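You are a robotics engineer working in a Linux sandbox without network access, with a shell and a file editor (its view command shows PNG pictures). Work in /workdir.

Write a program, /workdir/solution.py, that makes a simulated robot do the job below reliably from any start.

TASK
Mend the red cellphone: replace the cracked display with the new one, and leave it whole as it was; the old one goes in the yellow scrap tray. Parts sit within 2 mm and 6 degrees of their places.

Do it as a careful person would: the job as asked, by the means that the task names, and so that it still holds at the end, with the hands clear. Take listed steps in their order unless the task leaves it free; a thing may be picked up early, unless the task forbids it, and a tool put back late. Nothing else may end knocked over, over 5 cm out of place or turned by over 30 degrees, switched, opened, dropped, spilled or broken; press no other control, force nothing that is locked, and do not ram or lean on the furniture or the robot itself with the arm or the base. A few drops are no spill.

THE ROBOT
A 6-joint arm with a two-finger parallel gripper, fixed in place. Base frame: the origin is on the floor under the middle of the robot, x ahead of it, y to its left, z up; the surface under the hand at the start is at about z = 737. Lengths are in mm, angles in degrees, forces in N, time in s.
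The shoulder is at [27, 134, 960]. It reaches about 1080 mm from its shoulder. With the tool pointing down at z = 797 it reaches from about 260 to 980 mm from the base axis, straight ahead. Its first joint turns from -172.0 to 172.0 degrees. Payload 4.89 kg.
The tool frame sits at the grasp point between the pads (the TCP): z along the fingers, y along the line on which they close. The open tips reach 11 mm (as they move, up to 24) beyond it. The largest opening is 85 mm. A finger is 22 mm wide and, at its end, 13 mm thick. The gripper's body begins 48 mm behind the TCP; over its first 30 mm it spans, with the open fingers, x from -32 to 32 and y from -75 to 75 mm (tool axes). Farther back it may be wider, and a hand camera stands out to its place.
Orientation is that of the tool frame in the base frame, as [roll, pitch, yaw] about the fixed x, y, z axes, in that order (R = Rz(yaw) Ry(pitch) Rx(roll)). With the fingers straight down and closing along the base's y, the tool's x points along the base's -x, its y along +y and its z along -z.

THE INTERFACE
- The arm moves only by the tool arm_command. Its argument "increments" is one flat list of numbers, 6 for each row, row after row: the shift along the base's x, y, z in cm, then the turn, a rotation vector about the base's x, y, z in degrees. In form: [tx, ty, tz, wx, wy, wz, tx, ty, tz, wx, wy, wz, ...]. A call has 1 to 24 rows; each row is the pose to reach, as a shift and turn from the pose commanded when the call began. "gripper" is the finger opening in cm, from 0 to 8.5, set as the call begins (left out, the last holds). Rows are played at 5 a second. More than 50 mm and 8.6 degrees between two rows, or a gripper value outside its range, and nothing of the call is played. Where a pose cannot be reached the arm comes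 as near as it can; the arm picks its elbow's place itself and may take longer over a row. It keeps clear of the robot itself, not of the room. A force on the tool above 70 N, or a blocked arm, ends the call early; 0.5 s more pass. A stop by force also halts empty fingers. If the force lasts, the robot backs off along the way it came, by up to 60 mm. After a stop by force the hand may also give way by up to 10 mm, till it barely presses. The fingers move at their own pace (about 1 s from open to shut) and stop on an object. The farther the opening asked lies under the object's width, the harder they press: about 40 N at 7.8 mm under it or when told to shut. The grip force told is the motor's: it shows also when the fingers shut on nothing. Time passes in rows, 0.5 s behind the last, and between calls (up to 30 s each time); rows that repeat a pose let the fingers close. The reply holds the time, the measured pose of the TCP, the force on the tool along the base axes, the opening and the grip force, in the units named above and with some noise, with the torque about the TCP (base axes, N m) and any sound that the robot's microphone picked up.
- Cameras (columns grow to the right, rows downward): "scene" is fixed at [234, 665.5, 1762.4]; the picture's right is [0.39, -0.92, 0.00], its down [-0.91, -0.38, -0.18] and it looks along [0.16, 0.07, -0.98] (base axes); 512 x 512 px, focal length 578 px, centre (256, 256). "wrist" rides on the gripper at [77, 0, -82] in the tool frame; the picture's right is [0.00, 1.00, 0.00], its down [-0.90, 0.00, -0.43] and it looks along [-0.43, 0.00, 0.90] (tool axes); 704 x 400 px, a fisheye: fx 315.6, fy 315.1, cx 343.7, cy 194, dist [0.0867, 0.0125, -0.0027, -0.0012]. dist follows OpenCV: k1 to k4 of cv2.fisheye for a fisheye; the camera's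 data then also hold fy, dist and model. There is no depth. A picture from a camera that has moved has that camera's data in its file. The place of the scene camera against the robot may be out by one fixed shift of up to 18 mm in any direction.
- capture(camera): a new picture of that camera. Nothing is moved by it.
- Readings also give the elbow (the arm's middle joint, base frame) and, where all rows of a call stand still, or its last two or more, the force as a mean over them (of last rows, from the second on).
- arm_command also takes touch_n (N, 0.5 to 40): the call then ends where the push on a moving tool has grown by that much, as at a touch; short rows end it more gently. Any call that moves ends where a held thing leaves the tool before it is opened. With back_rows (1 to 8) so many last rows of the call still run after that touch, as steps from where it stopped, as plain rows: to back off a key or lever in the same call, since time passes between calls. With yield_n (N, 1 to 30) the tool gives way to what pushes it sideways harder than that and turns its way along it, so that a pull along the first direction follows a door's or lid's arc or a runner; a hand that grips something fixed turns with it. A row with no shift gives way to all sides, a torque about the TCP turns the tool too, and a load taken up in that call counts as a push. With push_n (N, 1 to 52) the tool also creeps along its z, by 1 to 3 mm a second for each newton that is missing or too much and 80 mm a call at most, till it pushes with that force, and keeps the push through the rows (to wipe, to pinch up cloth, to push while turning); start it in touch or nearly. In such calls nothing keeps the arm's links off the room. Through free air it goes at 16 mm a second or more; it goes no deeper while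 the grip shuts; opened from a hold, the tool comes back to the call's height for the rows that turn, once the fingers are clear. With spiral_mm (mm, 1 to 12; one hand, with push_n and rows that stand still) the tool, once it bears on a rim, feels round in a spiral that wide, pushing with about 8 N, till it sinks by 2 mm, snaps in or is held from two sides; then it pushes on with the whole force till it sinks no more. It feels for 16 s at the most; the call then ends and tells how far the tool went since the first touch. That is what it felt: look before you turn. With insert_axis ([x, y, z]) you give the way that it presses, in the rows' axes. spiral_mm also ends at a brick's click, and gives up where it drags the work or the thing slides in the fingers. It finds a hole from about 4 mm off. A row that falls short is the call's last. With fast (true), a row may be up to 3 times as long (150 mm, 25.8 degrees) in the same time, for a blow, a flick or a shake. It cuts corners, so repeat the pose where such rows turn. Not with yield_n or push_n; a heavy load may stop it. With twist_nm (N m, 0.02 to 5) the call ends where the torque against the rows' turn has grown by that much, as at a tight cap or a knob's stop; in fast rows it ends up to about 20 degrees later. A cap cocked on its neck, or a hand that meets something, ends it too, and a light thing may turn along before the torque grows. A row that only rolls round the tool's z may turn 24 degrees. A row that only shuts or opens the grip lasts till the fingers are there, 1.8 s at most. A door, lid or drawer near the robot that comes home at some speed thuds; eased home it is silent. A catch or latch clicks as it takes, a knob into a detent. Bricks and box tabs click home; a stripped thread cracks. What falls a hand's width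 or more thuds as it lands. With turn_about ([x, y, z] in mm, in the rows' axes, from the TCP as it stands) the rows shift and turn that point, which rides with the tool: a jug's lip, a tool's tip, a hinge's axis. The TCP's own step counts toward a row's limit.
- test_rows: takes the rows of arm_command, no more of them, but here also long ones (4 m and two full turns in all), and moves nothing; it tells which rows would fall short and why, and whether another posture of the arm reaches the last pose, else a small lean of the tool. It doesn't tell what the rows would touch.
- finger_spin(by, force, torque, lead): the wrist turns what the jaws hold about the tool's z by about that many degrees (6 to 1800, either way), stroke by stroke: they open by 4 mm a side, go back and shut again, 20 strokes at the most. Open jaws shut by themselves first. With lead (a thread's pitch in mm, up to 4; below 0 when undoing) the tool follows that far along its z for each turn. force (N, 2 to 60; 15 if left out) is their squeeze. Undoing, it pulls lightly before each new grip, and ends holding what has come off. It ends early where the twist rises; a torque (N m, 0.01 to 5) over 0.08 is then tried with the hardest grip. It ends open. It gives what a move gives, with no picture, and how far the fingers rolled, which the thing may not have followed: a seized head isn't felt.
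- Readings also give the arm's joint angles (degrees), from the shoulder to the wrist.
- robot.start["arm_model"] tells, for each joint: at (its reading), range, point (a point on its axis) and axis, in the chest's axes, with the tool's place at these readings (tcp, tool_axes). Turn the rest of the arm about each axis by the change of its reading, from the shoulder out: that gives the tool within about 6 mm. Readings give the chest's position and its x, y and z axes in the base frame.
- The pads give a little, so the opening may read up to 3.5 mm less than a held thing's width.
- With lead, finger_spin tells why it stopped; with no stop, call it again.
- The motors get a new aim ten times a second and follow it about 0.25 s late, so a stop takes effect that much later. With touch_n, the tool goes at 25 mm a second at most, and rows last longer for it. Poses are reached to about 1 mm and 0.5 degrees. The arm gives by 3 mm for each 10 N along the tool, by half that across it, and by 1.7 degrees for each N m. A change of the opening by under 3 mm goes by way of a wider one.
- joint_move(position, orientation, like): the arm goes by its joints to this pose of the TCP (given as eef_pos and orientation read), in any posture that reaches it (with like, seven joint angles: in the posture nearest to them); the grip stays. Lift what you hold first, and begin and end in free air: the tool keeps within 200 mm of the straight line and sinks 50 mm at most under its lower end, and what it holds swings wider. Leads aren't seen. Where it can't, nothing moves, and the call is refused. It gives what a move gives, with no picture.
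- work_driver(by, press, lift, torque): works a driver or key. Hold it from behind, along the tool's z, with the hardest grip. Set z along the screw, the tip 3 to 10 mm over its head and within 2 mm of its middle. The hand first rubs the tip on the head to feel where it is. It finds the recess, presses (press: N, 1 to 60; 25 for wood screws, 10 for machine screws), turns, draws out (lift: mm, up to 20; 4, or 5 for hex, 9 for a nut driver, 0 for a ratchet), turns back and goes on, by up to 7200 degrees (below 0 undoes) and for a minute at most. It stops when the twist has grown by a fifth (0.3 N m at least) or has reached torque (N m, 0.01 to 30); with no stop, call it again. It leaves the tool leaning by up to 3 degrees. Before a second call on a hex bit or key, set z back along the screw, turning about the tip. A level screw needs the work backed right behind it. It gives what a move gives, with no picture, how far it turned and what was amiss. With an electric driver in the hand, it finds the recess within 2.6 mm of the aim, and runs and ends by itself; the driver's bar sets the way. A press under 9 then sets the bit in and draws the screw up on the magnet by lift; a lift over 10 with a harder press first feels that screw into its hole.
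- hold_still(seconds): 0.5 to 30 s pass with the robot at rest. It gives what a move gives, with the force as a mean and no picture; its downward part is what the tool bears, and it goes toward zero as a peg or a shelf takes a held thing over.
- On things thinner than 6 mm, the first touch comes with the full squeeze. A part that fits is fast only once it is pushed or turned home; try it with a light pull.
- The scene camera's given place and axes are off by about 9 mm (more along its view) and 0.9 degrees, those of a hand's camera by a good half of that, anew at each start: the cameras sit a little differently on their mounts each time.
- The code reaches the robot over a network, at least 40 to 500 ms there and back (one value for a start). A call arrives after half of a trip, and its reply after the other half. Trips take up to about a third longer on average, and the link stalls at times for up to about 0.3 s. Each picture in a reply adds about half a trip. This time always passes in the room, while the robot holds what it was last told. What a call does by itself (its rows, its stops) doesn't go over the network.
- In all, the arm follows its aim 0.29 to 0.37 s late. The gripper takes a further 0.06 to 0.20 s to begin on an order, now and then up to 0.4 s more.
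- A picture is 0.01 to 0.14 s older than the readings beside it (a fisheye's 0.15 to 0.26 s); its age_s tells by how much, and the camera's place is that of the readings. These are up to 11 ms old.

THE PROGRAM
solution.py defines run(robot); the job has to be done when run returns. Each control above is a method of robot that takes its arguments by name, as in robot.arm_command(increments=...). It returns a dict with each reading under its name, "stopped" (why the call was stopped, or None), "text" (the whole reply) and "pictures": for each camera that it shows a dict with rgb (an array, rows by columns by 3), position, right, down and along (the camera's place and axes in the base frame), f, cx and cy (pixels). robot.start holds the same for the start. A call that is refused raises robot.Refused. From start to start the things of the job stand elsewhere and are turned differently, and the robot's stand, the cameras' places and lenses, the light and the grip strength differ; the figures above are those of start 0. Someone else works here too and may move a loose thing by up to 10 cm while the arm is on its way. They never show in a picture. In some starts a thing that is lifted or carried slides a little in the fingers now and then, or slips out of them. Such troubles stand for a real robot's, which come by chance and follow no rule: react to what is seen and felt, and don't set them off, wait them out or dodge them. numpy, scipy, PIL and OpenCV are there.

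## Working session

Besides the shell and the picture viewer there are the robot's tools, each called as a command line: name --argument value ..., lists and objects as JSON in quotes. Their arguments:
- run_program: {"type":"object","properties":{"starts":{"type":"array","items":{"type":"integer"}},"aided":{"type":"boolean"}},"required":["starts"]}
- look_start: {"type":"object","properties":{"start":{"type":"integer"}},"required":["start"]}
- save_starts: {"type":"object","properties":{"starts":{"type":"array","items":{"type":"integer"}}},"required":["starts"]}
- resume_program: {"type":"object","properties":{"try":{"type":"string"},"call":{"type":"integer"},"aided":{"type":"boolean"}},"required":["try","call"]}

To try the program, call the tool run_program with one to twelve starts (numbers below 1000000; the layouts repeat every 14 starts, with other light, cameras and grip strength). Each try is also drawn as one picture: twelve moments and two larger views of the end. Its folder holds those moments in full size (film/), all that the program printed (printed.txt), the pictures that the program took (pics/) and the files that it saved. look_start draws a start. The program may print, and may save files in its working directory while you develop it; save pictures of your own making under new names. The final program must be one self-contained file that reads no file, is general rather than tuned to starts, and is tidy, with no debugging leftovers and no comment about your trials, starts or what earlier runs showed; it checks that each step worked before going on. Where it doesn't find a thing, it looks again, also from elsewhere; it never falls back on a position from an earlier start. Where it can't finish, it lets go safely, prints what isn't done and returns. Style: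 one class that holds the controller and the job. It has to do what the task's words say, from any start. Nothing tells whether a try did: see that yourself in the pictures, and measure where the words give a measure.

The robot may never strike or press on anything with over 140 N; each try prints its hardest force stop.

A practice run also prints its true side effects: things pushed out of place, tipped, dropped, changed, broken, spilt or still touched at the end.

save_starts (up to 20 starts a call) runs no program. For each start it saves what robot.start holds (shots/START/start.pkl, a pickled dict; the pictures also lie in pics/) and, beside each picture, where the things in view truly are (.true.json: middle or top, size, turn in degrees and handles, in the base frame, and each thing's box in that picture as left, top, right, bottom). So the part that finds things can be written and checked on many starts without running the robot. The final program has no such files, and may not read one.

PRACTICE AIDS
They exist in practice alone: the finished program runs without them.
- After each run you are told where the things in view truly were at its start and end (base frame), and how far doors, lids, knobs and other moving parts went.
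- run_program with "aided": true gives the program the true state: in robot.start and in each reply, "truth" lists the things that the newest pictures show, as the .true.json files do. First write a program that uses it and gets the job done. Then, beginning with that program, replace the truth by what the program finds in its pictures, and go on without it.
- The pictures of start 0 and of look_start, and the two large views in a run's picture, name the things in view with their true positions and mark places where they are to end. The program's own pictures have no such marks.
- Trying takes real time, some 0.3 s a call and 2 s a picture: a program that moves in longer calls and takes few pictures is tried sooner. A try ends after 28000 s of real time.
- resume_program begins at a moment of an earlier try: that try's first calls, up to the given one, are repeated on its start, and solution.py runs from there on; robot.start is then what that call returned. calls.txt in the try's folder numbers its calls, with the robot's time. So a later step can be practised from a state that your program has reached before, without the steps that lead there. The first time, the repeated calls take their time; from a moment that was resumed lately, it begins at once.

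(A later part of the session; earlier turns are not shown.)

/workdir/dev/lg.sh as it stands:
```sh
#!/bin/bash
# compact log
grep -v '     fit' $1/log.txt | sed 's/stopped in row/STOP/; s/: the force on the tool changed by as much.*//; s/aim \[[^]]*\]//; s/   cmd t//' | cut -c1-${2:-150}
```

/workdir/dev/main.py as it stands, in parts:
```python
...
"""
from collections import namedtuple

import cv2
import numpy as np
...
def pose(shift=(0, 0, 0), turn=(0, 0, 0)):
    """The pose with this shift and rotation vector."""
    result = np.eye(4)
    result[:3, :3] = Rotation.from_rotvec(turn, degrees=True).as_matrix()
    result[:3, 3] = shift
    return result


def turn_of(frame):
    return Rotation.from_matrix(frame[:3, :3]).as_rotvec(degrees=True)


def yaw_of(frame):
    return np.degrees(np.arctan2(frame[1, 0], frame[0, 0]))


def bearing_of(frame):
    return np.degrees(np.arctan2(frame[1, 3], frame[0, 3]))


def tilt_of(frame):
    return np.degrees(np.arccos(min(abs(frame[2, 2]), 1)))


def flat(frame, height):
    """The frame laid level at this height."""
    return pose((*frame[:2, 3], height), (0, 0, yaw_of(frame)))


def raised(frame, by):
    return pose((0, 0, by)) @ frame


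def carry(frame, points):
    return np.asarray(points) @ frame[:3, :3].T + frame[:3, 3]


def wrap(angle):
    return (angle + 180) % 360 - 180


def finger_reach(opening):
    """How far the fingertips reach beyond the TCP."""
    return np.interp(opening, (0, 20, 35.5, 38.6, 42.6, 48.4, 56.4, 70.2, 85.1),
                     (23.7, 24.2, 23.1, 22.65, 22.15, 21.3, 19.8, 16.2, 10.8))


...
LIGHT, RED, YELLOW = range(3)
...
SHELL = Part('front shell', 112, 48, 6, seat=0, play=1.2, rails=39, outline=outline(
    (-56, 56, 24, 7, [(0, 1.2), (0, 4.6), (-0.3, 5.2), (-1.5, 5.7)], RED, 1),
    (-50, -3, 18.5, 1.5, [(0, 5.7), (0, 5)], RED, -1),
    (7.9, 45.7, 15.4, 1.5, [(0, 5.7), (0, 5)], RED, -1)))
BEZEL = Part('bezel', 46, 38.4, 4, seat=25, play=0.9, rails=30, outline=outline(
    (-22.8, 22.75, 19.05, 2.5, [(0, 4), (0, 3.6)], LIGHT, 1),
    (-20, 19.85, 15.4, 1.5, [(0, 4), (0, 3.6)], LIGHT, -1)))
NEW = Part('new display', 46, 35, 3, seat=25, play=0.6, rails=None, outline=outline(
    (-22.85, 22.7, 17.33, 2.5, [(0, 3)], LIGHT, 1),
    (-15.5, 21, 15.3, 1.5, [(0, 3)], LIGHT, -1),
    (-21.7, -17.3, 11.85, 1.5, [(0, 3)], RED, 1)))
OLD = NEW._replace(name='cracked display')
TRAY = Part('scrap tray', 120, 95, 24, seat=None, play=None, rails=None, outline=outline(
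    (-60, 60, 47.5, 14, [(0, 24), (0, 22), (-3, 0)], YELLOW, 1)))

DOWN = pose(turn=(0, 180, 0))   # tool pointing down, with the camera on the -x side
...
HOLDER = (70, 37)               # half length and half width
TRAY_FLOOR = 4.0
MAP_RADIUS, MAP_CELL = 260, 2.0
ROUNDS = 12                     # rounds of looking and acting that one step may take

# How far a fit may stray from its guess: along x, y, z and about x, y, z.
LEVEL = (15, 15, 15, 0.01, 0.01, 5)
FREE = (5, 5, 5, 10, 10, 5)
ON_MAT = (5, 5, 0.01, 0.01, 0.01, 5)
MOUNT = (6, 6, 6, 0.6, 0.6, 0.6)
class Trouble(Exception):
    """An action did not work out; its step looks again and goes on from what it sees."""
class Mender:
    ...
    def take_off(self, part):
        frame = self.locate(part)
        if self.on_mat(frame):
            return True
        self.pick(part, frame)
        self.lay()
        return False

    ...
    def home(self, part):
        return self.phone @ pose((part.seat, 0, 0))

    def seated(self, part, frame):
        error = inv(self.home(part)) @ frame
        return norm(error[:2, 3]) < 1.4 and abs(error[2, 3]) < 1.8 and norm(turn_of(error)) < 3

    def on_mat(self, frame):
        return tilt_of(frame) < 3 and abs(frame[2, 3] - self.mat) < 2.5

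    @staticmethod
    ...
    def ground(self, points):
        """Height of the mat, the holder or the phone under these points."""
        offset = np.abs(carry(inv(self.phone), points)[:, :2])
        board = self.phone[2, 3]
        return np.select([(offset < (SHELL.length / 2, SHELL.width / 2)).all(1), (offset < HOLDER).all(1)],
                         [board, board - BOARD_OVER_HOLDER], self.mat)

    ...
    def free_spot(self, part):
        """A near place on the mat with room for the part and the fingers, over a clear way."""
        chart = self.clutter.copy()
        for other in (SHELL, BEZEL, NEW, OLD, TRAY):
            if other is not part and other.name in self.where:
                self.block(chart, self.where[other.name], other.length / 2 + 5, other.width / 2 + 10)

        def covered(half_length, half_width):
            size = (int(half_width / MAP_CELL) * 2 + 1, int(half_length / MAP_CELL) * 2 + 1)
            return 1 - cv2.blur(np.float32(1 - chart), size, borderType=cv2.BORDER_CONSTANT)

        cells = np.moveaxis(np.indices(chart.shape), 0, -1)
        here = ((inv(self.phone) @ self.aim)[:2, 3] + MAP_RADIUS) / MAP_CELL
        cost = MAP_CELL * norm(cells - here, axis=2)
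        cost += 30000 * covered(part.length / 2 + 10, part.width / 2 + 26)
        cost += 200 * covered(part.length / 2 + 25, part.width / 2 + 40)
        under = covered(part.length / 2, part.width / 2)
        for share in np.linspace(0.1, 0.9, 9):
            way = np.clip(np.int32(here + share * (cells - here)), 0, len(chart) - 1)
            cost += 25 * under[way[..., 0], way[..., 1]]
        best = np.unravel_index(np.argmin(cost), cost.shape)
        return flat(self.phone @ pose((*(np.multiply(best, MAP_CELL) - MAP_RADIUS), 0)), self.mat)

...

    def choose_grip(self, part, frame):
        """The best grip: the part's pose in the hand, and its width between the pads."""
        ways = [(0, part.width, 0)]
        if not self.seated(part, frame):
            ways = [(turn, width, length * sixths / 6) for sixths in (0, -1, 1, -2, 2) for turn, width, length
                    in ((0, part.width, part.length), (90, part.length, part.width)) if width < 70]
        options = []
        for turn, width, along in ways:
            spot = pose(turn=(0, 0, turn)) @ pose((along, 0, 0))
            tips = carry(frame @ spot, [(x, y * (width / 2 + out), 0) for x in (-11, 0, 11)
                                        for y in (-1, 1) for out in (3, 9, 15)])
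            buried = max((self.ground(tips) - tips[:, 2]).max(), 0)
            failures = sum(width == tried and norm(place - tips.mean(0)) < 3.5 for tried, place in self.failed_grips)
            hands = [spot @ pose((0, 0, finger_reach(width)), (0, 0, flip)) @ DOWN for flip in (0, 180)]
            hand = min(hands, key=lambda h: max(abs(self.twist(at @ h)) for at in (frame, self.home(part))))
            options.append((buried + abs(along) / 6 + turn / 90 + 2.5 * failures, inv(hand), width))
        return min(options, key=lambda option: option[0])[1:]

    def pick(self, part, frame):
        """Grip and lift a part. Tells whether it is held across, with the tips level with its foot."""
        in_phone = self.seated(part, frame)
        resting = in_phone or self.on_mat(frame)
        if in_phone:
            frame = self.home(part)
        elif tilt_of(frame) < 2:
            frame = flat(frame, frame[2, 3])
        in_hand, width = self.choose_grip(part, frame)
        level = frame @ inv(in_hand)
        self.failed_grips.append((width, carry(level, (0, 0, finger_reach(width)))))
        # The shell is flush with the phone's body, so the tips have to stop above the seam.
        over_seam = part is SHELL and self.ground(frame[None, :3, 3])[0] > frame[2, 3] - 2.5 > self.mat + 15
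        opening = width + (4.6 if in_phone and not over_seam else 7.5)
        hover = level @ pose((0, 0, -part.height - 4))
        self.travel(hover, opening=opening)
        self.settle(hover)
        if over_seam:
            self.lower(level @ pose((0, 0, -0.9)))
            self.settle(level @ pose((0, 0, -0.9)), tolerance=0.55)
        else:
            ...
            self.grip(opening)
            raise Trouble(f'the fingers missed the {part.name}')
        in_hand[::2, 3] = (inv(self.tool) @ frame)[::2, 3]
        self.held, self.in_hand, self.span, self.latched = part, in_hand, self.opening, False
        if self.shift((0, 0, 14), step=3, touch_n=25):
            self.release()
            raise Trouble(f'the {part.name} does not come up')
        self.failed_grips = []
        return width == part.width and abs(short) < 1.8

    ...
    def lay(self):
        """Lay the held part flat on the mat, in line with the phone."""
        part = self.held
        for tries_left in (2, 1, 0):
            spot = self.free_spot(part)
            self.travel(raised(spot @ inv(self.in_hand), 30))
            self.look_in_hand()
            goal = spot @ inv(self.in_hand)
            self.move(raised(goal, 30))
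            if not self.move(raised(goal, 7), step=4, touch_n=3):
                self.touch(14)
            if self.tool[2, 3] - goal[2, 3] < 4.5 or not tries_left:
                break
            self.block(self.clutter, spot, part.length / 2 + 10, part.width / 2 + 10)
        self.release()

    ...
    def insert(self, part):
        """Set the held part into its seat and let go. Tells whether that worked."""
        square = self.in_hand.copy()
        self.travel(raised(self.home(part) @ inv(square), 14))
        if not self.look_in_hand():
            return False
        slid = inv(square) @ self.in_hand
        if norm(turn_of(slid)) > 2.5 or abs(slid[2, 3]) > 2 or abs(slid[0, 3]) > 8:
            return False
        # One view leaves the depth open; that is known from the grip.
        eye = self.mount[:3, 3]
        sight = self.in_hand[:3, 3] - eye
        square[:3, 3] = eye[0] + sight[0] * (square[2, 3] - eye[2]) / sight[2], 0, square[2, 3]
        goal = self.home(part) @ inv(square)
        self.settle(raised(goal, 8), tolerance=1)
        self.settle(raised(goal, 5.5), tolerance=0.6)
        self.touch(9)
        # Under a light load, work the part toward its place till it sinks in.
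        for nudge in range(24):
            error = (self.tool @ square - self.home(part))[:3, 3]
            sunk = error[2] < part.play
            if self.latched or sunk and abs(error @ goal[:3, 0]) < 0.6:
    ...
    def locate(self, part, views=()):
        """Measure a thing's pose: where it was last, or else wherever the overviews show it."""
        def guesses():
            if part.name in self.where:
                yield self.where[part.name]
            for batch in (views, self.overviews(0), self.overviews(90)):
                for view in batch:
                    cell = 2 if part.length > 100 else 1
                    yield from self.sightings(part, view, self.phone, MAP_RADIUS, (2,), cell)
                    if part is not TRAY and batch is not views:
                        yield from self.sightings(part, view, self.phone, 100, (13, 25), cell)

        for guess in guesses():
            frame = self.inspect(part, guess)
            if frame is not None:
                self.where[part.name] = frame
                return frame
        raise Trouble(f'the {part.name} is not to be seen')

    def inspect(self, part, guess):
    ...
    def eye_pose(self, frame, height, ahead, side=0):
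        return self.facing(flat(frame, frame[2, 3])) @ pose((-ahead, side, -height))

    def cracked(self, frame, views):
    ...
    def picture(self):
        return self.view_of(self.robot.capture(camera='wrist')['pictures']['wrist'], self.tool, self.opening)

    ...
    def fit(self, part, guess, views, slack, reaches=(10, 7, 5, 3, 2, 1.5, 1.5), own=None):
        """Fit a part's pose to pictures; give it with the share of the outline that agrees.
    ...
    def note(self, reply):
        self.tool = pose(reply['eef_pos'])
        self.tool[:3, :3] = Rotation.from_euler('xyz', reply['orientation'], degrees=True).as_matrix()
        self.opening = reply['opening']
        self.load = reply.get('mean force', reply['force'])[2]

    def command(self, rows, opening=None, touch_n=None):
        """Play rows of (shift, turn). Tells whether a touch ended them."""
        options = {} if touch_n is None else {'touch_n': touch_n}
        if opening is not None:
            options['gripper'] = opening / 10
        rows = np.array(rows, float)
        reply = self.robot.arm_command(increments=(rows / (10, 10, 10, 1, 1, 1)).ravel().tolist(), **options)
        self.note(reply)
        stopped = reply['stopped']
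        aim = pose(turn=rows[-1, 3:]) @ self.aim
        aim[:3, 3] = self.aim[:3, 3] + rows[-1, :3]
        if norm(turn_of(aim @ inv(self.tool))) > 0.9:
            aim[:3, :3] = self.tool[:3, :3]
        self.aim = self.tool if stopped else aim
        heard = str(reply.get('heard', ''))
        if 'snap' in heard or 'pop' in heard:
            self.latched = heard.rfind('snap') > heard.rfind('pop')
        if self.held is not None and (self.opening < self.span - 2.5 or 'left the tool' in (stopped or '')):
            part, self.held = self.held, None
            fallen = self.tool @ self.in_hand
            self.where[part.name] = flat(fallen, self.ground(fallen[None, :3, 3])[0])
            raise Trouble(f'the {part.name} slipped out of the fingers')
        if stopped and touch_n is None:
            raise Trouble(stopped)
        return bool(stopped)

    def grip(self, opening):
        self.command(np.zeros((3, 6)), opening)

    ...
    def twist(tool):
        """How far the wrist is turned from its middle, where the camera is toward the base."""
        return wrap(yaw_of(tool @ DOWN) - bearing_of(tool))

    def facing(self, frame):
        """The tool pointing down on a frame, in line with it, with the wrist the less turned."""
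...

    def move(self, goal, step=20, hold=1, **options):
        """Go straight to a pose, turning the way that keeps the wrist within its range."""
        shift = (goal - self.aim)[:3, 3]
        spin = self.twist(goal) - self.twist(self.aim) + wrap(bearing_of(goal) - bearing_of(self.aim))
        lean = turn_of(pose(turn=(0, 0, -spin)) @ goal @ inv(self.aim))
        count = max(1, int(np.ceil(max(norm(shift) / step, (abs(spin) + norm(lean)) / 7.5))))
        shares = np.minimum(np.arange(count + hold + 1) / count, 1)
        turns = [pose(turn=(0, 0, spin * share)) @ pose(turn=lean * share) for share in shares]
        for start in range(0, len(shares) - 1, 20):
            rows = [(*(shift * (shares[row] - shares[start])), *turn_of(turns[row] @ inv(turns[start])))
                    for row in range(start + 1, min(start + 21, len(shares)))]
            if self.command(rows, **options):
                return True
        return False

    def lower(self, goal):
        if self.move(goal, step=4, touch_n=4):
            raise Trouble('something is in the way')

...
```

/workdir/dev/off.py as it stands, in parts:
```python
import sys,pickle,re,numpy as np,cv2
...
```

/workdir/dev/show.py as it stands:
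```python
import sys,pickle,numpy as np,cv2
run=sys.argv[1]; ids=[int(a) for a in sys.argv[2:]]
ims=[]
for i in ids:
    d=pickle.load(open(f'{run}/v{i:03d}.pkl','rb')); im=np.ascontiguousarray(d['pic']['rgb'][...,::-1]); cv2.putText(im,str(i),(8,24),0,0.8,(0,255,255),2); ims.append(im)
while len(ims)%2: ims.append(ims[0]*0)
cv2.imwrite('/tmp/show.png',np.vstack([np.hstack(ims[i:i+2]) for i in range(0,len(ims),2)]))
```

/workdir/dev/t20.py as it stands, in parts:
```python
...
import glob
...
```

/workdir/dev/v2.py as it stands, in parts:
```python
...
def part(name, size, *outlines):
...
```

```bash
cd /workdir; python - <<'EOF'
s=open('dev/main.py').read()
def rep(a,b,n=1):
    global s
    assert s.count(a)==n,(a,s.count(a))
    s=s.replace(a,b)
rep("""    (-22.8, 22.75, 19.05, 2.5, [(0, 4), (0, 3.6)], LIGHT, 1),
    (-20, 19.85, 15.4, 1.5, [(0, 4), (0, 3.6)], LIGHT, -1)))""","""    (-22.95, 22.95, 19.2, 2.5, [(0, 3.3), (0, 2.9)], LIGHT, 1),
    (-20, 20, 15.45, 1.5, [(0, 3.3), (0, 2.9)], LIGHT, -1)))""")
rep("""    (-22.85, 22.7, 17.33, 2.5, [(0, 3)], LIGHT, 1),
    (-15.5, 21, 15.3, 1.5, [(0, 3)], LIGHT, -1),
    (-21.7, -17.3, 11.85, 1.5, [(0, 3)], RED, 1)))""","""    (-23.05, 22.9, 17.45, 2.5, [(0, 2.1)], LIGHT, 1),
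    (-15.7, 20.9, 15.35, 1.5, [(0, 2.35)], LIGHT, -1),
    (-21.9, -17.55, 11.85, 1.5, [(0, 2.35)], RED, 1)))""")
rep("[(0, 24), (0, 22), (-3, 0)], YELLOW","[(-1.1, 24), (-0.1, 22.5), (-4, 0)], YELLOW")
rep("""MAP_RADIUS, MAP_CELL = 260, 2.0
""","""MAP_RADIUS, MAP_CELL = 260, 2.0
VIEW_RADIUS = 890               # the hand looks from no farther out than this
SPOT_RADIUS = 830               # parts are laid within this, where there is room
""")
rep("ON_MAT = (5, 5, 0.01, 0.01, 0.01, 5)","RESTING = (5, 5, 0.01, 0.01, 0.01, 5)")
rep("""        return norm(error[:2, 3]) < 1.4 and abs(error[2, 3]) < 1.8 and norm(turn_of(error)) < 3

    def on_mat(self, frame):
        return tilt_of(frame) < 3 and abs(frame[2, 3] - self.mat) < 2.5
""","""        return norm(error[:2, 3]) < 1.7 and abs(yaw_of(error)) < 3 and self.rests(frame, self.phone[2, 3])

    @staticmethod
    def rests(frame, height):
        return tilt_of(frame) < 3 and -3 < frame[2, 3] - height < 1.8
""")
s=s.replace("self.on_mat(frame)","self.rests(frame, self.mat)")
rep("""        if self.rests(frame, self.mat):
            return self.fit(part, flat(frame, self.mat), views, ON_MAT, (3, 2, 1.5))[0]
        return frame
""","""        ground = self.ground(frame[:3, 3])
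        if self.rests(frame, ground):
            return self.fit(part, flat(frame, ground), views, RESTING, (3, 2, 1.5))[0]
        return frame
""")
rep("offset = np.abs(carry(inv(self.phone), points)[:, :2])","offset = np.abs(carry(inv(self.phone), points)[..., :2])")
rep("""np.select([(offset < (SHELL.length / 2, SHELL.width / 2)).all(1), (offset < HOLDER).all(1)],""","""np.select([(offset < (SHELL.length / 2, SHELL.width / 2)).all(-1), (offset < HOLDER).all(-1)],""")
rep("self.ground(fallen[None, :3, 3])[0]","self.ground(fallen[:3, 3])")
rep("""        cost = MAP_CELL * norm(cells - here, axis=2)
""","""        places = carry(self.phone, np.dstack([cells * MAP_CELL - MAP_RADIUS, np.zeros(chart.shape)]))
        cost = MAP_CELL * norm(cells - here, axis=2)
        cost += 2 * np.maximum(norm(places[..., :2], axis=2) - SPOT_RADIUS, 0)
""")
rep("""        best = np.unravel_index(np.argmin(cost), cost.shape)
        return flat(self.phone @ pose((*(np.multiply(best, MAP_CELL) - MAP_RADIUS), 0)), self.mat)""","""        best = places[np.unravel_index(np.argmin(cost), cost.shape)]
        return pose((*best[:2], self.mat), (0, 0, yaw_of(self.phone)))""")
a=s.index("    def choose_grip(self"); b=s.index("    def pick(self")
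s=s[:a]+'''    def choose_grip(self, part, frame):
        """The best grip within reach: the part's pose in the hand, and its width between the pads."""
        sides = [(0, part.width, part.length)]
        if part.length < 70 and self.ground(frame[:3, 3]) < self.phone[2, 3]:
            sides.append((90, part.length, part.width))
        ways = product(sides, (0, -1, 1, -2, 2), (0, -12, 12, -24, 24))
        options = []
        for (turn, width, length), sixths, lean in islice(ways, 1 if self.seated(part, frame) else None):
            # A leaning hand grips with the lower corners of its pads.
            spot = (pose(turn=(0, 0, turn)) @ pose((length * sixths / 6 + 5 * np.sign(lean), 0, 0), (0, lean, 0))
                    @ pose((-11 * np.sign(lean), 0, 0)))
            tips = carry(frame @ spot, [(x, y * (width / 2 + out), 0) for x in (-11, 0, 11)
                                        for y in (-1, 1) for out in (3, 9, 15)])
            buried = max((self.ground(tips) - tips[:, 2]).max(), 0)
            failures = sum(width == tried and norm(place - tips.mean(0)) < 3.5 for tried, place in self.failed_grips)
            hands = [spot @ pose((0, 0, finger_reach(width)), (0, 0, flip)) @ DOWN for flip in (0, 180)]
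            hand = min(hands, key=lambda h: max(abs(self.twist(at @ h)) for at in (frame, self.home(part))))
            cost = buried + abs(sixths) * length / 36 + turn / 90 + abs(lean) / 8 + 2.5 * failures
            options.append((cost, inv(hand), width))
        for _, in_hand, width in sorted(options, key=lambda option: option[0]):
            if self.reachable(frame @ inv(in_hand) @ pose((0, 0, -40))):
                return in_hand, width
        raise Trouble(f'the {part.name} is out of reach')

'''+s[b:]
rep("self.ground(frame[None, :3, 3])[0] > frame","self.ground(frame[:3, 3]) > frame")
rep("return width == part.width and abs(short) < 1.8","return width == part.width and abs(short) < 1.8 and tilt_of(in_hand) < 1")
rep("""            goal = spot @ inv(self.in_hand)
            self.move(raised(goal, 30))
""","""            goal = spot @ inv(self.in_hand)
            tips = carry(goal, [(x, 0, finger_reach(self.span)) for x in (-11, 11)])
            goal = raised(goal, max(self.mat - tips[:, 2].min(), 0))
            self.move(raised(goal, 30))
""")
rep("""        # One view leaves the depth open; that is known from the grip.
        eye = self.mount[:3, 3]
        sight = self.in_hand[:3, 3] - eye
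        square[:3, 3] = eye[0] + sight[0] * (square[2, 3] - eye[2]) / sight[2], 0, square[2, 3]
""","""        # Where the picture and the grip nearly agree, their mean is best; a slide shows only in the picture.
        square[::2, 3] = (self.in_hand[:3, 3] + np.clip((square - self.in_hand)[:3, 3] / 2, -0.6, 0.6))[::2]
""")
rep("""            if frame is not None:
                self.where[part.name] = frame
""","""            if frame is not None:
                if part is BEZEL and frame[:3, 0] @ self.where[part.name][:3, 0] < 0:
                    frame = frame @ pose(turn=(0, 0, 180))   # its two ends look alike
                self.where[part.name] = frame
""")
rep("""        return self.facing(flat(frame, frame[2, 3])) @ pose((-ahead, side, -height))
""","""        eye = self.facing(flat(frame, frame[2, 3])) @ pose((-ahead, 0, -height))
        eye[:2, 3] *= min(VIEW_RADIUS / norm(eye[:2, 3]), 1)
        return eye @ pose((0, side, 0))
""")
rep("""        reply = self.robot.arm_command(increments=(rows / (10, 10, 10, 1, 1, 1)).ravel().tolist(), **options)
        self.note(reply)
        stopped = reply['stopped']
""","""        reply = self.robot.arm_command(increments=self.increments(rows), **options)
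        self.note(reply)
        stopped, fell_short = reply['stopped'], 'out of reach' in reply['text']
""")
rep("self.aim = self.tool if stopped else aim","self.aim = self.tool if stopped or fell_short else aim")
rep("""        if stopped and touch_n is None:
            raise Trouble(stopped)
        return bool(stopped)
""","""        if fell_short or stopped and touch_n is None:
            raise Trouble(stopped or 'the arm does not reach that far')
        return bool(stopped)

    @staticmethod
    def increments(rows):
        return np.divide(rows, (10, 10, 10, 1, 1, 1)).ravel().tolist()
""")
a=s.index("    def move(self"); b=s.index("    def lower(self")
s=s[:a]+'''    def path(self, goal, step, hold=0):
        """Poses on the straight way to a goal, turning the way that keeps the wrist within its range."""
        shift = (goal - self.aim)[:3, 3]
        spin = self.twist(goal) - self.twist(self.aim) + wrap(bearing_of(goal) - bearing_of(self.aim))
        lean = turn_of(pose(turn=(0, 0, -spin)) @ goal @ inv(self.aim))
        count = max(1, int(np.ceil(max(norm(shift) / step, (abs(spin) + norm(lean)) / 7.5))))
        return [pose(shift * share, (0, 0, spin * share)) @ pose(turn=lean * share)
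                for share in np.minimum(np.arange(count + hold + 1) / count, 1)]

    @staticmethod
    def rows(path):
        return [(*(point - path[0])[:3, 3], *turn_of(point @ inv(path[0]))) for point in path[1:]]

    def reachable(self, goal):
        rows = self.rows(self.path(goal, 50)[:-1:4] + self.path(goal, 50)[-1:])
        return 'every row is in reach' in self.robot.test_rows(increments=self.increments(rows))['text']

    def move(self, goal, step=20, hold=1, **options):
        """Go straight to a pose. Tells whether a touch ended the move."""
        path = self.path(goal, step, hold)
        return any(self.command(self.rows(path[start:start + 21]), **options) for start in range(0, len(path) - 1, 20))

'''+s[b:]
rep("from collections import namedtuple\n","from collections import namedtuple\nfrom itertools import islice, product\n")
rep("""        rows = self.rows(self.path(goal, 50)[:-1:4] + self.path(goal, 50)[-1:])
""","""        path = self.path(goal, 50)
        rows = self.rows(path[:-1:4] + path[-1:])
""")
open('dev/main.py','w').write(s)
EOF
sed -i 's/ON_MAT/RESTING/' dev/t20.py; cat dev/main.py dev/debug.py > solution.py; python -c "import solution"; sed -n '/def pick/,/def press/p' dev/main.py
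```

```text
    def pick(self, part, frame):
        """Grip and lift a part. Tells whether it is held across, with the tips level with its foot."""
        in_phone = self.seated(part, frame)
        resting = in_phone or self.rests(frame, self.mat)
        if in_phone:
            frame = self.home(part)
        elif tilt_of(frame) < 2:
            frame = flat(frame, frame[2, 3])
        in_hand, width = self.choose_grip(part, frame)
        level = frame @ inv(in_hand)
        self.failed_grips.append((width, carry(level, (0, 0, finger_reach(width)))))
        # The shell is flush with the phone's body, so the tips have to stop above the seam.
        over_seam = part is SHELL and self.ground(frame[:3, 3]) > frame[2, 3] - 2.5 > self.mat + 15
        opening = width + (4.6 if in_phone and not over_seam else 7.5)
        hover = level @ pose((0, 0, -part.height - 4))
        self.travel(hover, opening=opening)
        self.settle(hover)
        if over_seam:
            self.lower(level @ pose((0, 0, -0.9)))
            self.settle(level @ pose((0, 0, -0.9)), tolerance=0.55)
        else:
            self.touch(part.height + (8 if resting else 5.5))
        short = finger_reach(width) - finger_reach(opening) - (inv(level) @ self.tool)[2, 3]
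        if short > 0.75 * part.height:
            raise Trouble(f'the fingers did not get down beside the {part.name}')
        self.grip(width - 5.5)
        if abs(self.opening - width) > 2:
            self.grip(opening)
            raise Trouble(f'the fingers missed the {part.name}')
        in_hand[::2, 3] = (inv(self.tool) @ frame)[::2, 3]
        self.held, self.in_hand, self.span, self.latched = part, in_hand, self.opening, False
        if self.shift((0, 0, 14), step=3, touch_n=25):
            self.release()
            raise Trouble(f'the {part.name} does not come up')
        self.failed_grips = []
        return width == part.width and abs(short) < 1.8 and tilt_of(in_hand) < 1

    def look_in_hand(self):
        """Measure how the held part sits between the pads, where it can slide and pitch."""
        across = abs(self.in_hand[1, 1]) > 0.7
        slack = (3, 0.3, 3, 0.3, 6, 0.3) if across else (0.3, 3, 3, 6, 0.3, 0.3)
        view = self.picture()
        fits = [self.fit(self.held, self.tool @ pose((x, 0, 0)) @ self.in_hand, [view], slack) for x in (0, -4, 4)]
        frame, quality = max(fits, key=lambda fit: fit[1])
        if quality > 0.5:
            self.in_hand = inv(self.tool) @ frame
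        return quality > 0.5

    def lay(self):
        """Lay the held part flat on the mat, in line with the phone."""
        part = self.held
        for tries_left in (2, 1, 0):
            spot = self.free_spot(part)
            self.travel(raised(spot @ inv(self.in_hand), 30))
            self.look_in_hand()
            goal = spot @ inv(self.in_hand)
            tips = carry(goal, [(x, 0, finger_reach(self.span)) for x in (-11, 11)])
            goal = raised(goal, max(self.mat - tips[:, 2].min(), 0))
            self.move(raised(goal, 30))
            if not self.move(raised(goal, 7), step=4, touch_n=3):
                self.touch(14)
            if self.tool[2, 3] - goal[2, 3] < 4.5 or not tries_left:
                break
            self.block(self.clutter, spot, part.length / 2 + 10, part.width / 2 + 10)
        self.release()

    def drop_in_tray(self, tray):
        goal = self.facing(raised(tray, TRAY_FLOOR + finger_reach(self.span)) @ pose(turn=(0, 0, 90)))
        self.travel(raised(goal, 45) @ pose((-20, 0, 0)))
        if self.fit(TRAY, tray, [self.picture()], (3, 3, 1, 0.1, 0.1, 2))[1] < 0.45:
            raise Trouble('the tray is not where it was seen')
        self.travel(raised(goal, 7))
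        self.touch(14)
        if self.tool[2, 3] - goal[2, 3] > 8:
            raise Trouble('the floor of the tray is not where it was seen')
        self.release()

    def insert(self, part):
        """Set the held part into its seat and let go. Tells whether that worked."""
        square = self.in_hand.copy()
        self.travel(raised(self.home(part) @ inv(square), 14))
        if not self.look_in_hand():
            return False
        slid = inv(square) @ self.in_hand
        if norm(turn_of(slid)) > 2.5 or abs(slid[2, 3]) > 2 or abs(slid[0, 3]) > 8:
            return False
        # Where the picture and the grip nearly agree, their mean is best; a slide shows only in the picture.
        square[::2, 3] = (self.in_hand[:3, 3] + np.clip((square - self.in_hand)[:3, 3] / 2, -0.6, 0.6))[::2]
        goal = self.home(part) @ inv(square)
        self.settle(raised(goal, 8), tolerance=1)
        self.settle(raised(goal, 5.5), tolerance=0.6)
        self.touch(9)
        # Under a light load, work the part toward its place till it sinks in.
        for nudge in range(24):
            error = (self.tool @ square - self.home(part))[:3, 3]
            sunk = error[2] < part.play
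            if self.latched or sunk and abs(error @ goal[:3, 0]) < 0.6:
                self.release()
                return True
            feel = 0 if sunk else nudge // 6 * 0.3
            wish = goal[:3, :2] @ (feel * np.cos(2.4 * nudge), feel * np.sin(2.4 * nudge))
            step = 0.6 * (wish - error)
            step[2] = np.clip(0.3 * (self.load - (1 if sunk else 2.5)), -1, 1.5)
            self.shift(step, hold=3)
        return False

    def press(self, part):
```

run_program --starts '[15,16,17,18,19,21,22,24,26,27]' --aided true

```text
start 15: the program ran to its end; ended at 339 s after 227 calls; force stops 0; side effects: none; picture: runs/019_start15/film.png
truly, at the start (base frame, mm): keypad middle [323.0, 700.0, 762.0], turned -90.0 degrees; new display middle [274.0, 821.0, 742.0], turned -90.0 degrees; cellphone body middle [350.0, 700.0, 756.0], turned -90.0 degrees; display bezel middle [375.0, 700.0, 761.0], turned -90.0 degrees; red front shell middle [350.0, 700.0, 762.0], turned -90.0 degrees; cracked display middle [375.0, 700.0, 761.0], turned -90.0 degrees; scrap top [475.0, 582.0, 741.0], turned -73.0 degrees; pink cloth middle [533.0, 363.0, 752.0]; orange cloth middle [349.0, 309.0, 749.0]; yellow neck ring middle [552.0, 193.0, 740.0], turned -90.0 degrees; mist pump middle [555.0, 116.0, 749.0], turned 174.0 degrees; yellow scrap tray middle [475.0, 582.0, 749.0], turned -73.0 degrees; purple bottle middle [552.0, 25.0, 787.0], turned -90.0 degrees; leaflet middle [724.0, 25.0, 868.0], turned -90.0 degrees
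truly, at the end (base frame, mm): keypad middle [323.0, 700.0, 762.0], turned -90.0 degrees; new display middle [375.0, 700.0, 761.0], turned -90.0 degrees; cellphone body middle [350.0, 700.0, 756.0], turned -90.0 degrees; display bezel middle [375.0, 700.0, 761.0], turned -89.0 degrees; red front shell middle [350.0, 700.0, 762.0], turned -90.0 degrees; cracked display middle [475.0, 581.0, 742.0], turned -74.0 degrees; scrap top [475.0, 582.0, 741.0], turned -73.0 degrees; yellow scrap tray middle [475.0, 582.0, 749.0], turned -73.0 degrees; pink cloth middle [533.0, 363.0, 752.0]; leaflet middle [739.0, 717.0, 868.0], turned -93.0 degrees; orange cloth middle [349.0, 309.0, 749.0]; yellow neck ring middle [552.0, 193.0, 740.0], turned -90.0 degrees
The phone is mended and the cracked display is in the tray.

start 16: the program ran to its end; ended at 345 s after 227 calls; force stops 0; side effects: none; picture: runs/019_start16/film.png
truly, at the start (base frame, mm): keypad middle [323.0, 700.0, 762.0], turned -90.0 degrees; new display middle [325.0, 808.0, 744.0], turned -53.0 degrees; cellphone body middle [350.0, 700.0, 756.0], turned -90.0 degrees; display bezel middle [375.0, 700.0, 761.0], turned -90.0 degrees; red front shell middle [350.0, 700.0, 762.0], turned -90.0 degrees; cracked display middle [375.0, 700.0, 761.0], turned -90.0 degrees; scrap top [403.0, 580.0, 741.0], turned -106.0 degrees; pink cloth middle [534.0, 363.0, 752.0]; orange cloth middle [349.0, 309.0, 749.0]; yellow scrap tray middle [403.0, 580.0, 749.0], turned -106.0 degrees; yellow neck ring middle [552.0, 193.0, 740.0], turned -90.0 degrees; mist pump middle [555.0, 115.0, 749.0], turned 174.0 degrees
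truly, at the end (base frame, mm): keypad middle [323.0, 700.0, 762.0], turned -90.0 degrees; new display middle [375.0, 700.0, 761.0], turned -90.0 degrees; cellphone body middle [350.0, 700.0, 756.0], turned -90.0 degrees; display bezel middle [375.0, 700.0, 761.0], turned -90.0 degrees; red front shell middle [350.0, 700.0, 762.0], turned -90.0 degrees; cracked display middle [404.0, 580.0, 742.0], turned -105.0 degrees; scrap top [403.0, 580.0, 741.0], turned -106.0 degrees; yellow scrap tray middle [403.0, 580.0, 749.0], turned -106.0 degrees; pink cloth middle [534.0, 363.0, 752.0]; orange cloth middle [349.0, 309.0, 749.0]; leaflet middle [765.0, 719.0, 868.0], turned -88.0 degrees; yellow neck ring middle [552.0, 193.0, 740.0], turned -90.0 degrees
The phone is mended and the cracked display is in the tray.

start 17: the program ran to its end; ended at 311 s after 222 calls; force stops 0; side effects: none; picture: runs/019_start17/film.png
truly, at the start (base frame, mm): keypad middle [323.0, 700.0, 762.0], turned -90.0 degrees; new display middle [325.0, 829.0, 745.0], turned -90.0 degrees; cellphone body middle [350.0, 700.0, 756.0], turned -90.0 degrees; display bezel middle [375.0, 700.0, 761.0], turned -90.0 degrees; red front shell middle [350.0, 700.0, 762.0], turned -90.0 degrees; cracked display middle [375.0, 700.0, 761.0], turned -90.0 degrees; scrap top [346.0, 565.0, 741.0], turned -96.0 degrees; pink cloth middle [534.0, 363.0, 752.0]; yellow neck ring middle [552.0, 193.0, 740.0], turned -90.0 degrees; mist pump middle [555.0, 115.0, 749.0], turned 174.0 degrees; orange cloth middle [349.0, 309.0, 749.0]; purple bottle middle [552.0, 25.0, 787.0], turned -90.0 degrees; leaflet middle [724.0, 25.0, 868.0], turned -90.0 degrees; yellow scrap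 tray middle [346.0, 565.0, 749.0], turned -96.0 degrees
truly, at the end (base frame, mm): keypad middle [323.0, 700.0, 762.0], turned -90.0 degrees; new display middle [375.0, 700.0, 761.0], turned -90.0 degrees; cellphone body middle [350.0, 700.0, 756.0], turned -90.0 degrees; display bezel middle [375.0, 700.0, 761.0], turned -90.0 degrees; red front shell middle [350.0, 700.0, 762.0], turned -90.0 degrees; cracked display middle [349.0, 565.0, 742.0], turned -96.0 degrees; scrap top [346.0, 565.0, 741.0], turned -96.0 degrees; yellow scrap tray middle [346.0, 565.0, 749.0], turned -96.0 degrees; orange cloth middle [349.0, 309.0, 749.0]; pink cloth middle [534.0, 363.0, 752.0]; leaflet middle [731.0, 678.0, 868.0], turned -79.0 degrees; yellow neck ring middle [552.0, 193.0, 740.0], turned -90.0 degrees
The phone is mended and the cracked display is in the tray.

start 18: the program ran to its end; ended at 363 s after 238 calls; force stops 0; side effects: none; picture: runs/019_start18/film.png
truly, at the start (base frame, mm): keypad middle [323.0, 700.0, 762.0], turned -90.0 degrees; cellphone body middle [350.0, 700.0, 756.0], turned -90.0 degrees; display bezel middle [375.0, 700.0, 761.0], turned -90.0 degrees; red front shell middle [350.0, 700.0, 762.0], turned -90.0 degrees; cracked display middle [375.0, 700.0, 761.0], turned -90.0 degrees; scrap top [492.0, 608.0, 741.0], turned -88.0 degrees; yellow neck ring middle [552.0, 193.0, 740.0], turned -90.0 degrees; mist pump middle [555.0, 115.0, 749.0], turned 174.0 degrees; pink cloth middle [534.0, 363.0, 752.0]; purple bottle middle [552.0, 25.0, 787.0], turned -90.0 degrees; leaflet middle [724.0, 25.0, 868.0], turned -90.0 degrees; orange cloth middle [349.0, 309.0, 749.0]
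truly, at the end (base frame, mm): keypad middle [324.0, 700.0, 762.0], turned -90.0 degrees; new display middle [312.0, 844.0, 743.0], turned -100.0 degrees; cellphone body middle [350.0, 700.0, 756.0], turned -90.0 degrees; display bezel middle [254.0, 600.0, 739.0], turned -90.0 degrees; red front shell middle [350.0, 591.0, 740.0], turned -90.0 degrees; cracked display middle [416.0, 649.0, 747.0], turned -90.0 degrees; scrap top [492.0, 608.0, 741.0], turned -88.0 degrees; yellow scrap tray middle [492.0, 608.0, 749.0], turned -88.0 degrees; leaflet middle [703.0, 688.0, 868.0], turned -94.0 degrees; pink cloth middle [534.0, 363.0, 752.0]; orange cloth middle [349.0, 309.0, 749.0]
put the cracked display in the scrap tray: the cracked display slipped out of the fingers
put the cracked display in the scrap tray: something is in the way
put the cracked display in the scrap tray: something is in the way
put the cracked display in the scrap tray: something is in the way
put the cracked display in the scrap tray: something is in the way
put the cracked display in the scrap tray: something is in the way
put the cracked display in the scrap tray: something is in the way
put the cracked display in the scrap tray: something is in the way
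put the cracked display in the scrap tray: something is in the way
put the cracked display in the scrap tray: something is in the way
put the cracked display in the scrap tray: something is in the way
put the cracked display in the scrap tray: something is in the way
Not done: put the cracked display in the scrap tray; fit the new display; fit the bezel; fit the front shell; see that the cracked display is still in the tray

start 19: the program ran to its end; ended at 295 s after 216 calls; force stops 0; side effects: none; picture: runs/019_start19/film.png
truly, at the start (base frame, mm): keypad middle [323.0, 700.0, 762.0], turned -90.0 degrees; new display middle [306.0, 818.0, 746.0], turned -99.0 degrees; cellphone body middle [350.0, 700.0, 756.0], turned -90.0 degrees; display bezel middle [375.0, 700.0, 761.0], turned -90.0 degrees; red front shell middle [350.0, 700.0, 762.0], turned -90.0 degrees; cracked display middle [375.0, 700.0, 761.0], turned -90.0 degrees; scrap top [482.0, 568.0, 741.0], turned -78.0 degrees; yellow neck ring middle [552.0, 193.0, 740.0], turned -90.0 degrees; mist pump middle [555.0, 115.0, 749.0], turned 174.0 degrees; pink cloth middle [534.0, 363.0, 752.0]; orange cloth middle [349.0, 309.0, 749.0]; purple bottle middle [552.0, 25.0, 787.0], turned -90.0 degrees; leaflet middle [724.0, 25.0, 868.0], turned -90.0 degrees; yellow scrap tray middle [482.0, 568.0, 749.0], turned -78.0 degrees
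truly, at the end (base frame, mm): keypad middle [323.0, 700.0, 762.0], turned -90.0 degrees; new display middle [375.0, 700.0, 761.0], turned -90.0 degrees; cellphone body middle [350.0, 700.0, 756.0], turned -90.0 degrees; display bezel middle [375.0, 700.0, 761.0], turned -90.0 degrees; red front shell middle [350.0, 700.0, 762.0], turned -90.0 degrees; cracked display middle [481.0, 568.0, 742.0], turned -78.0 degrees; scrap top [482.0, 568.0, 741.0], turned -78.0 degrees; yellow scrap tray middle [482.0, 568.0, 749.0], turned -78.0 degrees; pink cloth middle [534.0, 363.0, 752.0]; leaflet middle [736.0, 715.0, 868.0], turned -78.0 degrees; orange cloth middle [349.0, 309.0, 749.0]; yellow neck ring middle [552.0, 193.0, 740.0], turned -90.0 degrees; mist pump middle [555.0, 115.0, 749.0], turned 174.0 degrees
The phone is mended and the cracked display is in the tray.

start 21: the program ran to its end; ended at 436 s after 261 calls; force stops 0; side effects: none; picture: runs/019_start21/film.png
truly, at the start (base frame, mm): keypad middle [323.0, 700.0, 762.0], turned -90.0 degrees; new display middle [322.0, 822.0, 746.0], turned -92.0 degrees; cellphone body middle [350.0, 700.0, 756.0], turned -90.0 degrees; display bezel middle [375.0, 700.0, 761.0], turned -90.0 degrees; red front shell middle [350.0, 700.0, 762.0], turned -90.0 degrees; cracked display middle [375.0, 700.0, 761.0], turned -90.0 degrees; scrap top [480.0, 598.0, 741.0], turned -83.0 degrees; orange cloth middle [349.0, 309.0, 749.0]; pink cloth middle [534.0, 363.0, 752.0]; yellow neck ring middle [552.0, 193.0, 740.0], turned -90.0 degrees; mist pump middle [555.0, 115.0, 749.0], turned 174.0 degrees; yellow scrap tray middle [480.0, 598.0, 749.0], turned -83.0 degrees; purple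 bottle middle [552.0, 25.0, 787.0], turned -90.0 degrees
truly, at the end (base frame, mm): keypad middle [324.0, 700.0, 762.0], turned -90.0 degrees; new display middle [375.0, 700.0, 761.0], turned -90.0 degrees; cellphone body middle [350.0, 700.0, 756.0], turned -90.0 degrees; display bezel middle [375.0, 700.0, 761.0], turned -91.0 degrees; red front shell middle [350.0, 700.0, 762.0], turned -90.0 degrees; cracked display middle [480.0, 599.0, 742.0], turned -83.0 degrees; scrap top [480.0, 598.0, 741.0], turned -83.0 degrees; yellow scrap tray middle [480.0, 598.0, 749.0], turned -83.0 degrees; pink cloth middle [534.0, 363.0, 752.0]; leaflet middle [779.0, 664.0, 868.0], turned -89.0 degrees; orange cloth middle [349.0, 309.0, 749.0]; yellow neck ring middle [552.0, 193.0, 740.0], turned -90.0 degrees
fit the new display: the new display slipped out of the fingers
fit the new display: stopped in row 3: the held thing left the tool; the commanded pose is now the measured one
The phone is mended and the cracked display is in the tray.

start 22: the program ran to its end; ended at 384 s after 301 calls; force stops 0; side effects: none; picture: runs/019_start22/film.png
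truly, at the start (base frame, mm): keypad middle [323.0, 700.0, 762.0], turned -90.0 degrees; new display middle [334.0, 815.0, 744.0], turned -118.0 degrees; cellphone body middle [350.0, 700.0, 756.0], turned -90.0 degrees; display bezel middle [375.0, 700.0, 761.0], turned -90.0 degrees; red front shell middle [350.0, 700.0, 762.0], turned -90.0 degrees; cracked display middle [375.0, 700.0, 761.0], turned -90.0 degrees; scrap top [490.0, 587.0, 741.0], turned -88.0 degrees; pink cloth middle [534.0, 363.0, 752.0]; orange cloth middle [349.0, 309.0, 749.0]; yellow neck ring middle [552.0, 193.0, 740.0], turned -90.0 degrees; mist pump middle [555.0, 115.0, 749.0], turned 174.0 degrees; yellow scrap tray middle [490.0, 587.0, 749.0], turned -88.0 degrees; purple bottle middle [552.0, 25.0, 787.0], turned -90.0 degrees
truly, at the end (base frame, mm): keypad middle [323.0, 700.0, 762.0], turned -90.0 degrees; new display middle [375.0, 700.0, 761.0], turned -90.0 degrees; cellphone body middle [350.0, 700.0, 756.0], turned -90.0 degrees; display bezel middle [375.0, 700.0, 761.0], turned -90.0 degrees; red front shell middle [350.0, 700.0, 762.0], turned -90.0 degrees; cracked display middle [491.0, 587.0, 742.0], turned -88.0 degrees; scrap top [490.0, 587.0, 741.0], turned -88.0 degrees; yellow scrap tray middle [490.0, 587.0, 749.0], turned -88.0 degrees; pink cloth middle [534.0, 363.0, 752.0]; leaflet middle [712.0, 752.0, 868.0], turned -80.0 degrees; orange cloth middle [349.0, 309.0, 749.0]; yellow neck ring middle [552.0, 193.0, 740.0], turned -90.0 degrees
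fit the new display: the fingers did not get down beside the new display
fit the new display: the fingers did not get down beside the new display
The phone is mended and the cracked display is in the tray.

start 24: the program ran to its end; ended at 378 s after 215 calls; force stops 0; side effects: none; picture: runs/019_start24/film.png
truly, at the start (base frame, mm): keypad middle [323.0, 700.0, 762.0], turned -90.0 degrees; new display middle [313.0, 818.0, 746.0], turned -103.0 degrees; cellphone body middle [350.0, 700.0, 756.0], turned -90.0 degrees; red front shell middle [350.0, 700.0, 762.0], turned -90.0 degrees; cracked display middle [375.0, 700.0, 761.0], turned -90.0 degrees; scrap top [496.0, 575.0, 741.0], turned -100.0 degrees
truly, at the end (base frame, mm): keypad middle [324.0, 700.0, 762.0], turned -90.0 degrees; new display middle [375.0, 700.0, 761.0], turned -90.0 degrees; cellphone body middle [350.0, 700.0, 756.0], turned -90.0 degrees; display bezel middle [375.0, 700.0, 761.0], turned -90.0 degrees; red front shell middle [350.0, 700.0, 762.0], turned -90.0 degrees; cracked display middle [497.0, 574.0, 742.0], turned -100.0 degrees; scrap top [496.0, 575.0, 741.0], turned -100.0 degrees; yellow scrap tray middle [496.0, 575.0, 749.0], turned -100.0 degrees; pink cloth middle [534.0, 363.0, 752.0]; leaflet middle [717.0, 688.0, 868.0], turned -91.0 degrees; orange cloth middle [349.0, 309.0, 749.0]; yellow neck ring middle [552.0, 193.0, 740.0], turned -90.0 degrees; mist pump middle [555.0, 115.0, 749.0], turned 174.0 degrees
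The phone is mended and the cracked display is in the tray.

start 26: the program ran to its end; ended at 332 s after 238 calls; force stops 0; side effects: none; picture: runs/019_start26/film.png
truly, at the start (base frame, mm): keypad middle [323.0, 700.0, 762.0], turned -90.0 degrees; new display middle [317.0, 826.0, 746.0], turned -115.0 degrees; cellphone body middle [350.0, 700.0, 756.0], turned -90.0 degrees; red front shell middle [350.0, 700.0, 762.0], turned -90.0 degrees; cracked display middle [375.0, 700.0, 761.0], turned -90.0 degrees; scrap top [489.0, 622.0, 741.0], turned -82.0 degrees; orange cloth middle [349.0, 309.0, 749.0]
truly, at the end (base frame, mm): keypad middle [323.0, 700.0, 762.0], turned -90.0 degrees; new display middle [375.0, 700.0, 761.0], turned -90.0 degrees; cellphone body middle [350.0, 700.0, 756.0], turned -90.0 degrees; display bezel middle [375.0, 700.0, 761.0], turned -90.0 degrees; red front shell middle [350.0, 700.0, 762.0], turned -90.0 degrees; cracked display middle [487.0, 621.0, 742.0], turned -82.0 degrees; scrap top [489.0, 622.0, 741.0], turned -82.0 degrees; yellow scrap tray middle [489.0, 622.0, 749.0], turned -82.0 degrees; leaflet middle [742.0, 665.0, 868.0], turned -95.0 degrees; pink cloth middle [534.0, 363.0, 752.0]; orange cloth middle [349.0, 309.0, 749.0]; yellow neck ring middle [552.0, 193.0, 740.0], turned -90.0 degrees
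The phone is mended and the cracked display is in the tray.

start 27: the program ran to its end; ended at 359 s after 222 calls; force stops 0; side effects: none; picture: runs/019_start27/film.png
truly, at the start (base frame, mm): keypad middle [323.0, 700.0, 762.0], turned -90.0 degrees; new display middle [287.0, 826.0, 744.0], turned -60.0 degrees; cellphone body middle [350.0, 700.0, 756.0], turned -90.0 degrees; display bezel middle [375.0, 700.0, 761.0], turned -90.0 degrees; red front shell middle [350.0, 700.0, 762.0], turned -90.0 degrees; cracked display middle [375.0, 700.0, 761.0], turned -90.0 degrees; scrap top [492.0, 664.0, 741.0], turned -101.0 degrees; orange cloth middle [349.0, 309.0, 749.0]; pink cloth middle [534.0, 363.0, 752.0]; mist pump middle [555.0, 115.0, 749.0], turned 174.0 degrees; yellow scrap tray middle [492.0, 664.0, 749.0], turned -101.0 degrees; purple bottle middle [552.0, 25.0, 787.0], turned -90.0 degrees
truly, at the end (base frame, mm): keypad middle [324.0, 700.0, 762.0], turned -90.0 degrees; new display middle [375.0, 700.0, 761.0], turned -90.0 degrees; cellphone body middle [350.0, 700.0, 756.0], turned -90.0 degrees; display bezel middle [375.0, 700.0, 761.0], turned -90.0 degrees; red front shell middle [350.0, 700.0, 762.0], turned -90.0 degrees; cracked display middle [493.0, 663.0, 742.0], turned -101.0 degrees; scrap top [492.0, 664.0, 741.0], turned -101.0 degrees; yellow scrap tray middle [492.0, 664.0, 749.0], turned -101.0 degrees; leaflet middle [719.0, 752.0, 868.0], turned -90.0 degrees; pink cloth middle [534.0, 363.0, 752.0]; orange cloth middle [349.0, 309.0, 749.0]
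The phone is mended and the cracked display is in the tray.
```

```bash
cd /workdir; dev/lg.sh runs/019_start18 135 | sed -n '/PICK cracked/,$p' | cut -c1-135 | grep -v "PIC " | head -42;  grep "PIC " runs/019_start18/log.txt | sed -n '27,30p' | cut -c1-250; python dev/show.py runs/019_start18 27 28 29 30
```

```text
 PICK cracked display
 128.0 n 3 p [373.9, 701.1, 794.7] o [-179.7, 0.1, 179.9]  F [0.1, 0.2, 0.8] op 40.3 0.0   
 129.4 n 3 p [375.1, 701.0, 789.0] o [-179.8, 0.1, 179.9]  F [0.8, -0.4, 0.0] op 40.3 0.1 T  
 130.5 n 2 p [375.1, 699.6, 788.9] o [-179.8, 0.1, 179.9]  F [1.0, -0.7, 0.3] op 40.3 0.1   
 133.9 n 14 p [375.2, 700.4, 781.5] o [-179.8, 0.0, 179.9]  F [0.3, 0.0, 0.1] op 40.3 0.0 T STOP 14
 135.6 n 3 p [375.2, 700.3, 782.0] o [-179.9, 0.0, 179.9]  F [0.24, 0.12, 1.67] op 34.8 17.6   
 137.3 n 5 p [374.6, 700.9, 795.3] o [-179.9, 0.0, 179.9]  F [-0.2, 0.3, -0.2] op 34.8 17.7 T  
 PICKED True
 139.0 n 11 p [425.4, 667.6, 800.9] o [-180.0, 0.0, -179.2]  F [1.4, -0.6, -0.1] op 28.7 0.1  STOP 6: the held thing left the tool; the
 TROUBLE the cracked display slipped out of the fingers
 142.7 n 15 p [455.7, 630.0, 849.3] o [180.0, 0.0, -87.8]  F [0.18, 0.03, -0.05] op 85.2 0.0   
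 144.4 n 4 p [523.6, 633.1, 849.5] o [179.9, 0.0, -87.8]  F [0.48, 0.2, 0.19] op 85.2 0.0   
 LOC scrap tray [492.   608.35 736.86   0.     0.    92.1 ] q1.00 144.4
 148.2 n 15 p [445.7, 704.1, 795.4] o [-179.9, 0.0, -179.0]  F [-0.22, 0.02, 0.03] op 85.2 0.0   
 151.3 n 5 p [437.8, 616.1, 803.6] o [-179.9, 0.0, -179.9]  F [-0.16, -0.62, 0.03] op 85.2 0.1   
 LOC cracked display [416.56 649.37 744.89  28.93  -0.     0.04] q1.00 151.3
 PICK cracked display
 152.8 n 3 p [437.0, 615.6, 823.3] o [-179.9, 0.0, -179.9]  F [-0.6, 0.4, 0.1] op 85.2 0.0   
 157.0 n 17 p [414.9, 636.4, 823.9] o [179.9, 29.0, -90.0]  F [0.3, 0.7, 0.1] op 53.4 0.1   
 158.1 n 2 p [415.9, 636.5, 824.2] o [179.9, 29.0, -90.1]  F [-0.5, 0.4, -0.3] op 53.4 0.1   
 161.2 n 15 p [414.9, 636.2, 783.8] o [180.0, 29.0, -90.0]  F [0.3, -0.5, 0.9] op 53.4 0.4 T STOP 13
 TROUBLE something is in the way
 163.0 n 5 p [415.7, 635.8, 824.0] o [179.9, 29.0, -90.1]  F [-0.1, -0.5, 0.1] op 53.4 0.0   
 165.1 n 7 p [456.2, 629.5, 849.5] o [-179.9, -0.1, -87.9]  F [0.3, -0.29, -0.16] op 85.5 0.1   
 166.8 n 4 p [525.5, 633.2, 849.7] o [-179.9, -0.1, -87.9]  F [0.66, -0.1, 0.35] op 85.5 0.0   
 LOC scrap tray [492.03 608.41 736.86   0.     0.    92.13] q1.00 166.8
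 170.8 n 15 p [438.8, 684.2, 803.5] o [-179.8, 0.0, -179.7]  F [0.03, -0.01, -0.07] op 85.5 0.1   
 172.4 n 4 p [438.4, 614.5, 803.5] o [-179.8, 0.0, -179.7]  F [-0.06, -0.72, 0.14] op 85.5 0.2   
 LOC cracked display [416.39 649.26 745.07  29.06   0.08   0.06] q1.00 172.4
 PICK cracked display
 174.0 n 3 p [439.6, 614.4, 823.9] o [-179.8, 0.0, -179.7]  F [0.2, -0.4, 0.4] op 85.5 0.0   
 178.1 n 17 p [417.3, 640.4, 824.2] o [179.9, 29.1, -89.8]  F [0.2, -0.2, 0.8] op 53.3 0.0   
 181.2 n 14 p [416.9, 640.2, 783.7] o [180.0, 29.1, -89.8]  F [0.1, 0.7, 0.7] op 53.3 0.1 T STOP 12
 TROUBLE something is in the way
 182.9 n 5 p [416.9, 640.5, 824.6] o [179.9, 29.1, -89.9]  F [-0.1, 0.7, -0.3] op 53.3 0.1   
 185.0 n 7 p [456.3, 629.1, 851.0] o [-180.0, 0.0, -88.1]  F [0.52, -0.11, -0.12] op 85.3 0.0   
 186.7 n 4 p [526.7, 631.9, 850.5] o [179.9, 0.0, -88.1]  F [0.39, -0.05, 0.14] op 85.3 0.0   
 LOC scrap tray [492.3  608.33 736.86   0.     0.    92.17] q1.00 186.7
 190.6 n 15 p [437.8, 684.8, 804.4] o [-180.0, 0.1, 180.0]  F [0.06, 0.03, 0.05] op 85.3 0.1   
 192.3 n 4 p [438.4, 614.7, 804.7] o [-180.0, 0.1, -179.9]  F [-0.19, -0.89, 0.09] op 85.3 0.1   
 LOC cracked display [416.58 649.41 744.92  29.08  -0.05   0.1 ] q1.00 192.3
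 PICK cracked display
  PIC 27 [('new d', [312.0, 844.0, 743.0], -100.0, 14), ('displ', [254.0, 600.0, 739.0], -90.0, 0), ('red f', [350.0, 591.0, 740.0], -90.0, 0), ('crack', [416.0, 649.0, 747.0], -90.0, 29)]
  PIC 28 [('displ', [254.0, 600.0, 739.0], -90.0, 0), ('red f', [350.0, 591.0, 740.0], -90.0, 0), ('crack', [416.0, 649.0, 747.0], -90.0, 29)]
  PIC 29 [('new d', [312.0, 844.0, 743.0], -100.0, 14), ('displ', [254.0, 600.0, 739.0], -90.0, 0), ('red f', [350.0, 591.0, 740.0], -90.0, 0), ('crack', [416.0, 649.0, 747.0], -90.0, 29)]
  PIC 30 [('new d', [312.0, 844.0, 743.0], -100.0, 14), ('displ', [254.0, 600.0, 739.0], -90.0, 0), ('red f', [350.0, 591.0, 740.0], -90.0, 0), ('crack', [416.0, 649.0, 747.0], -90.0, 29)]
```

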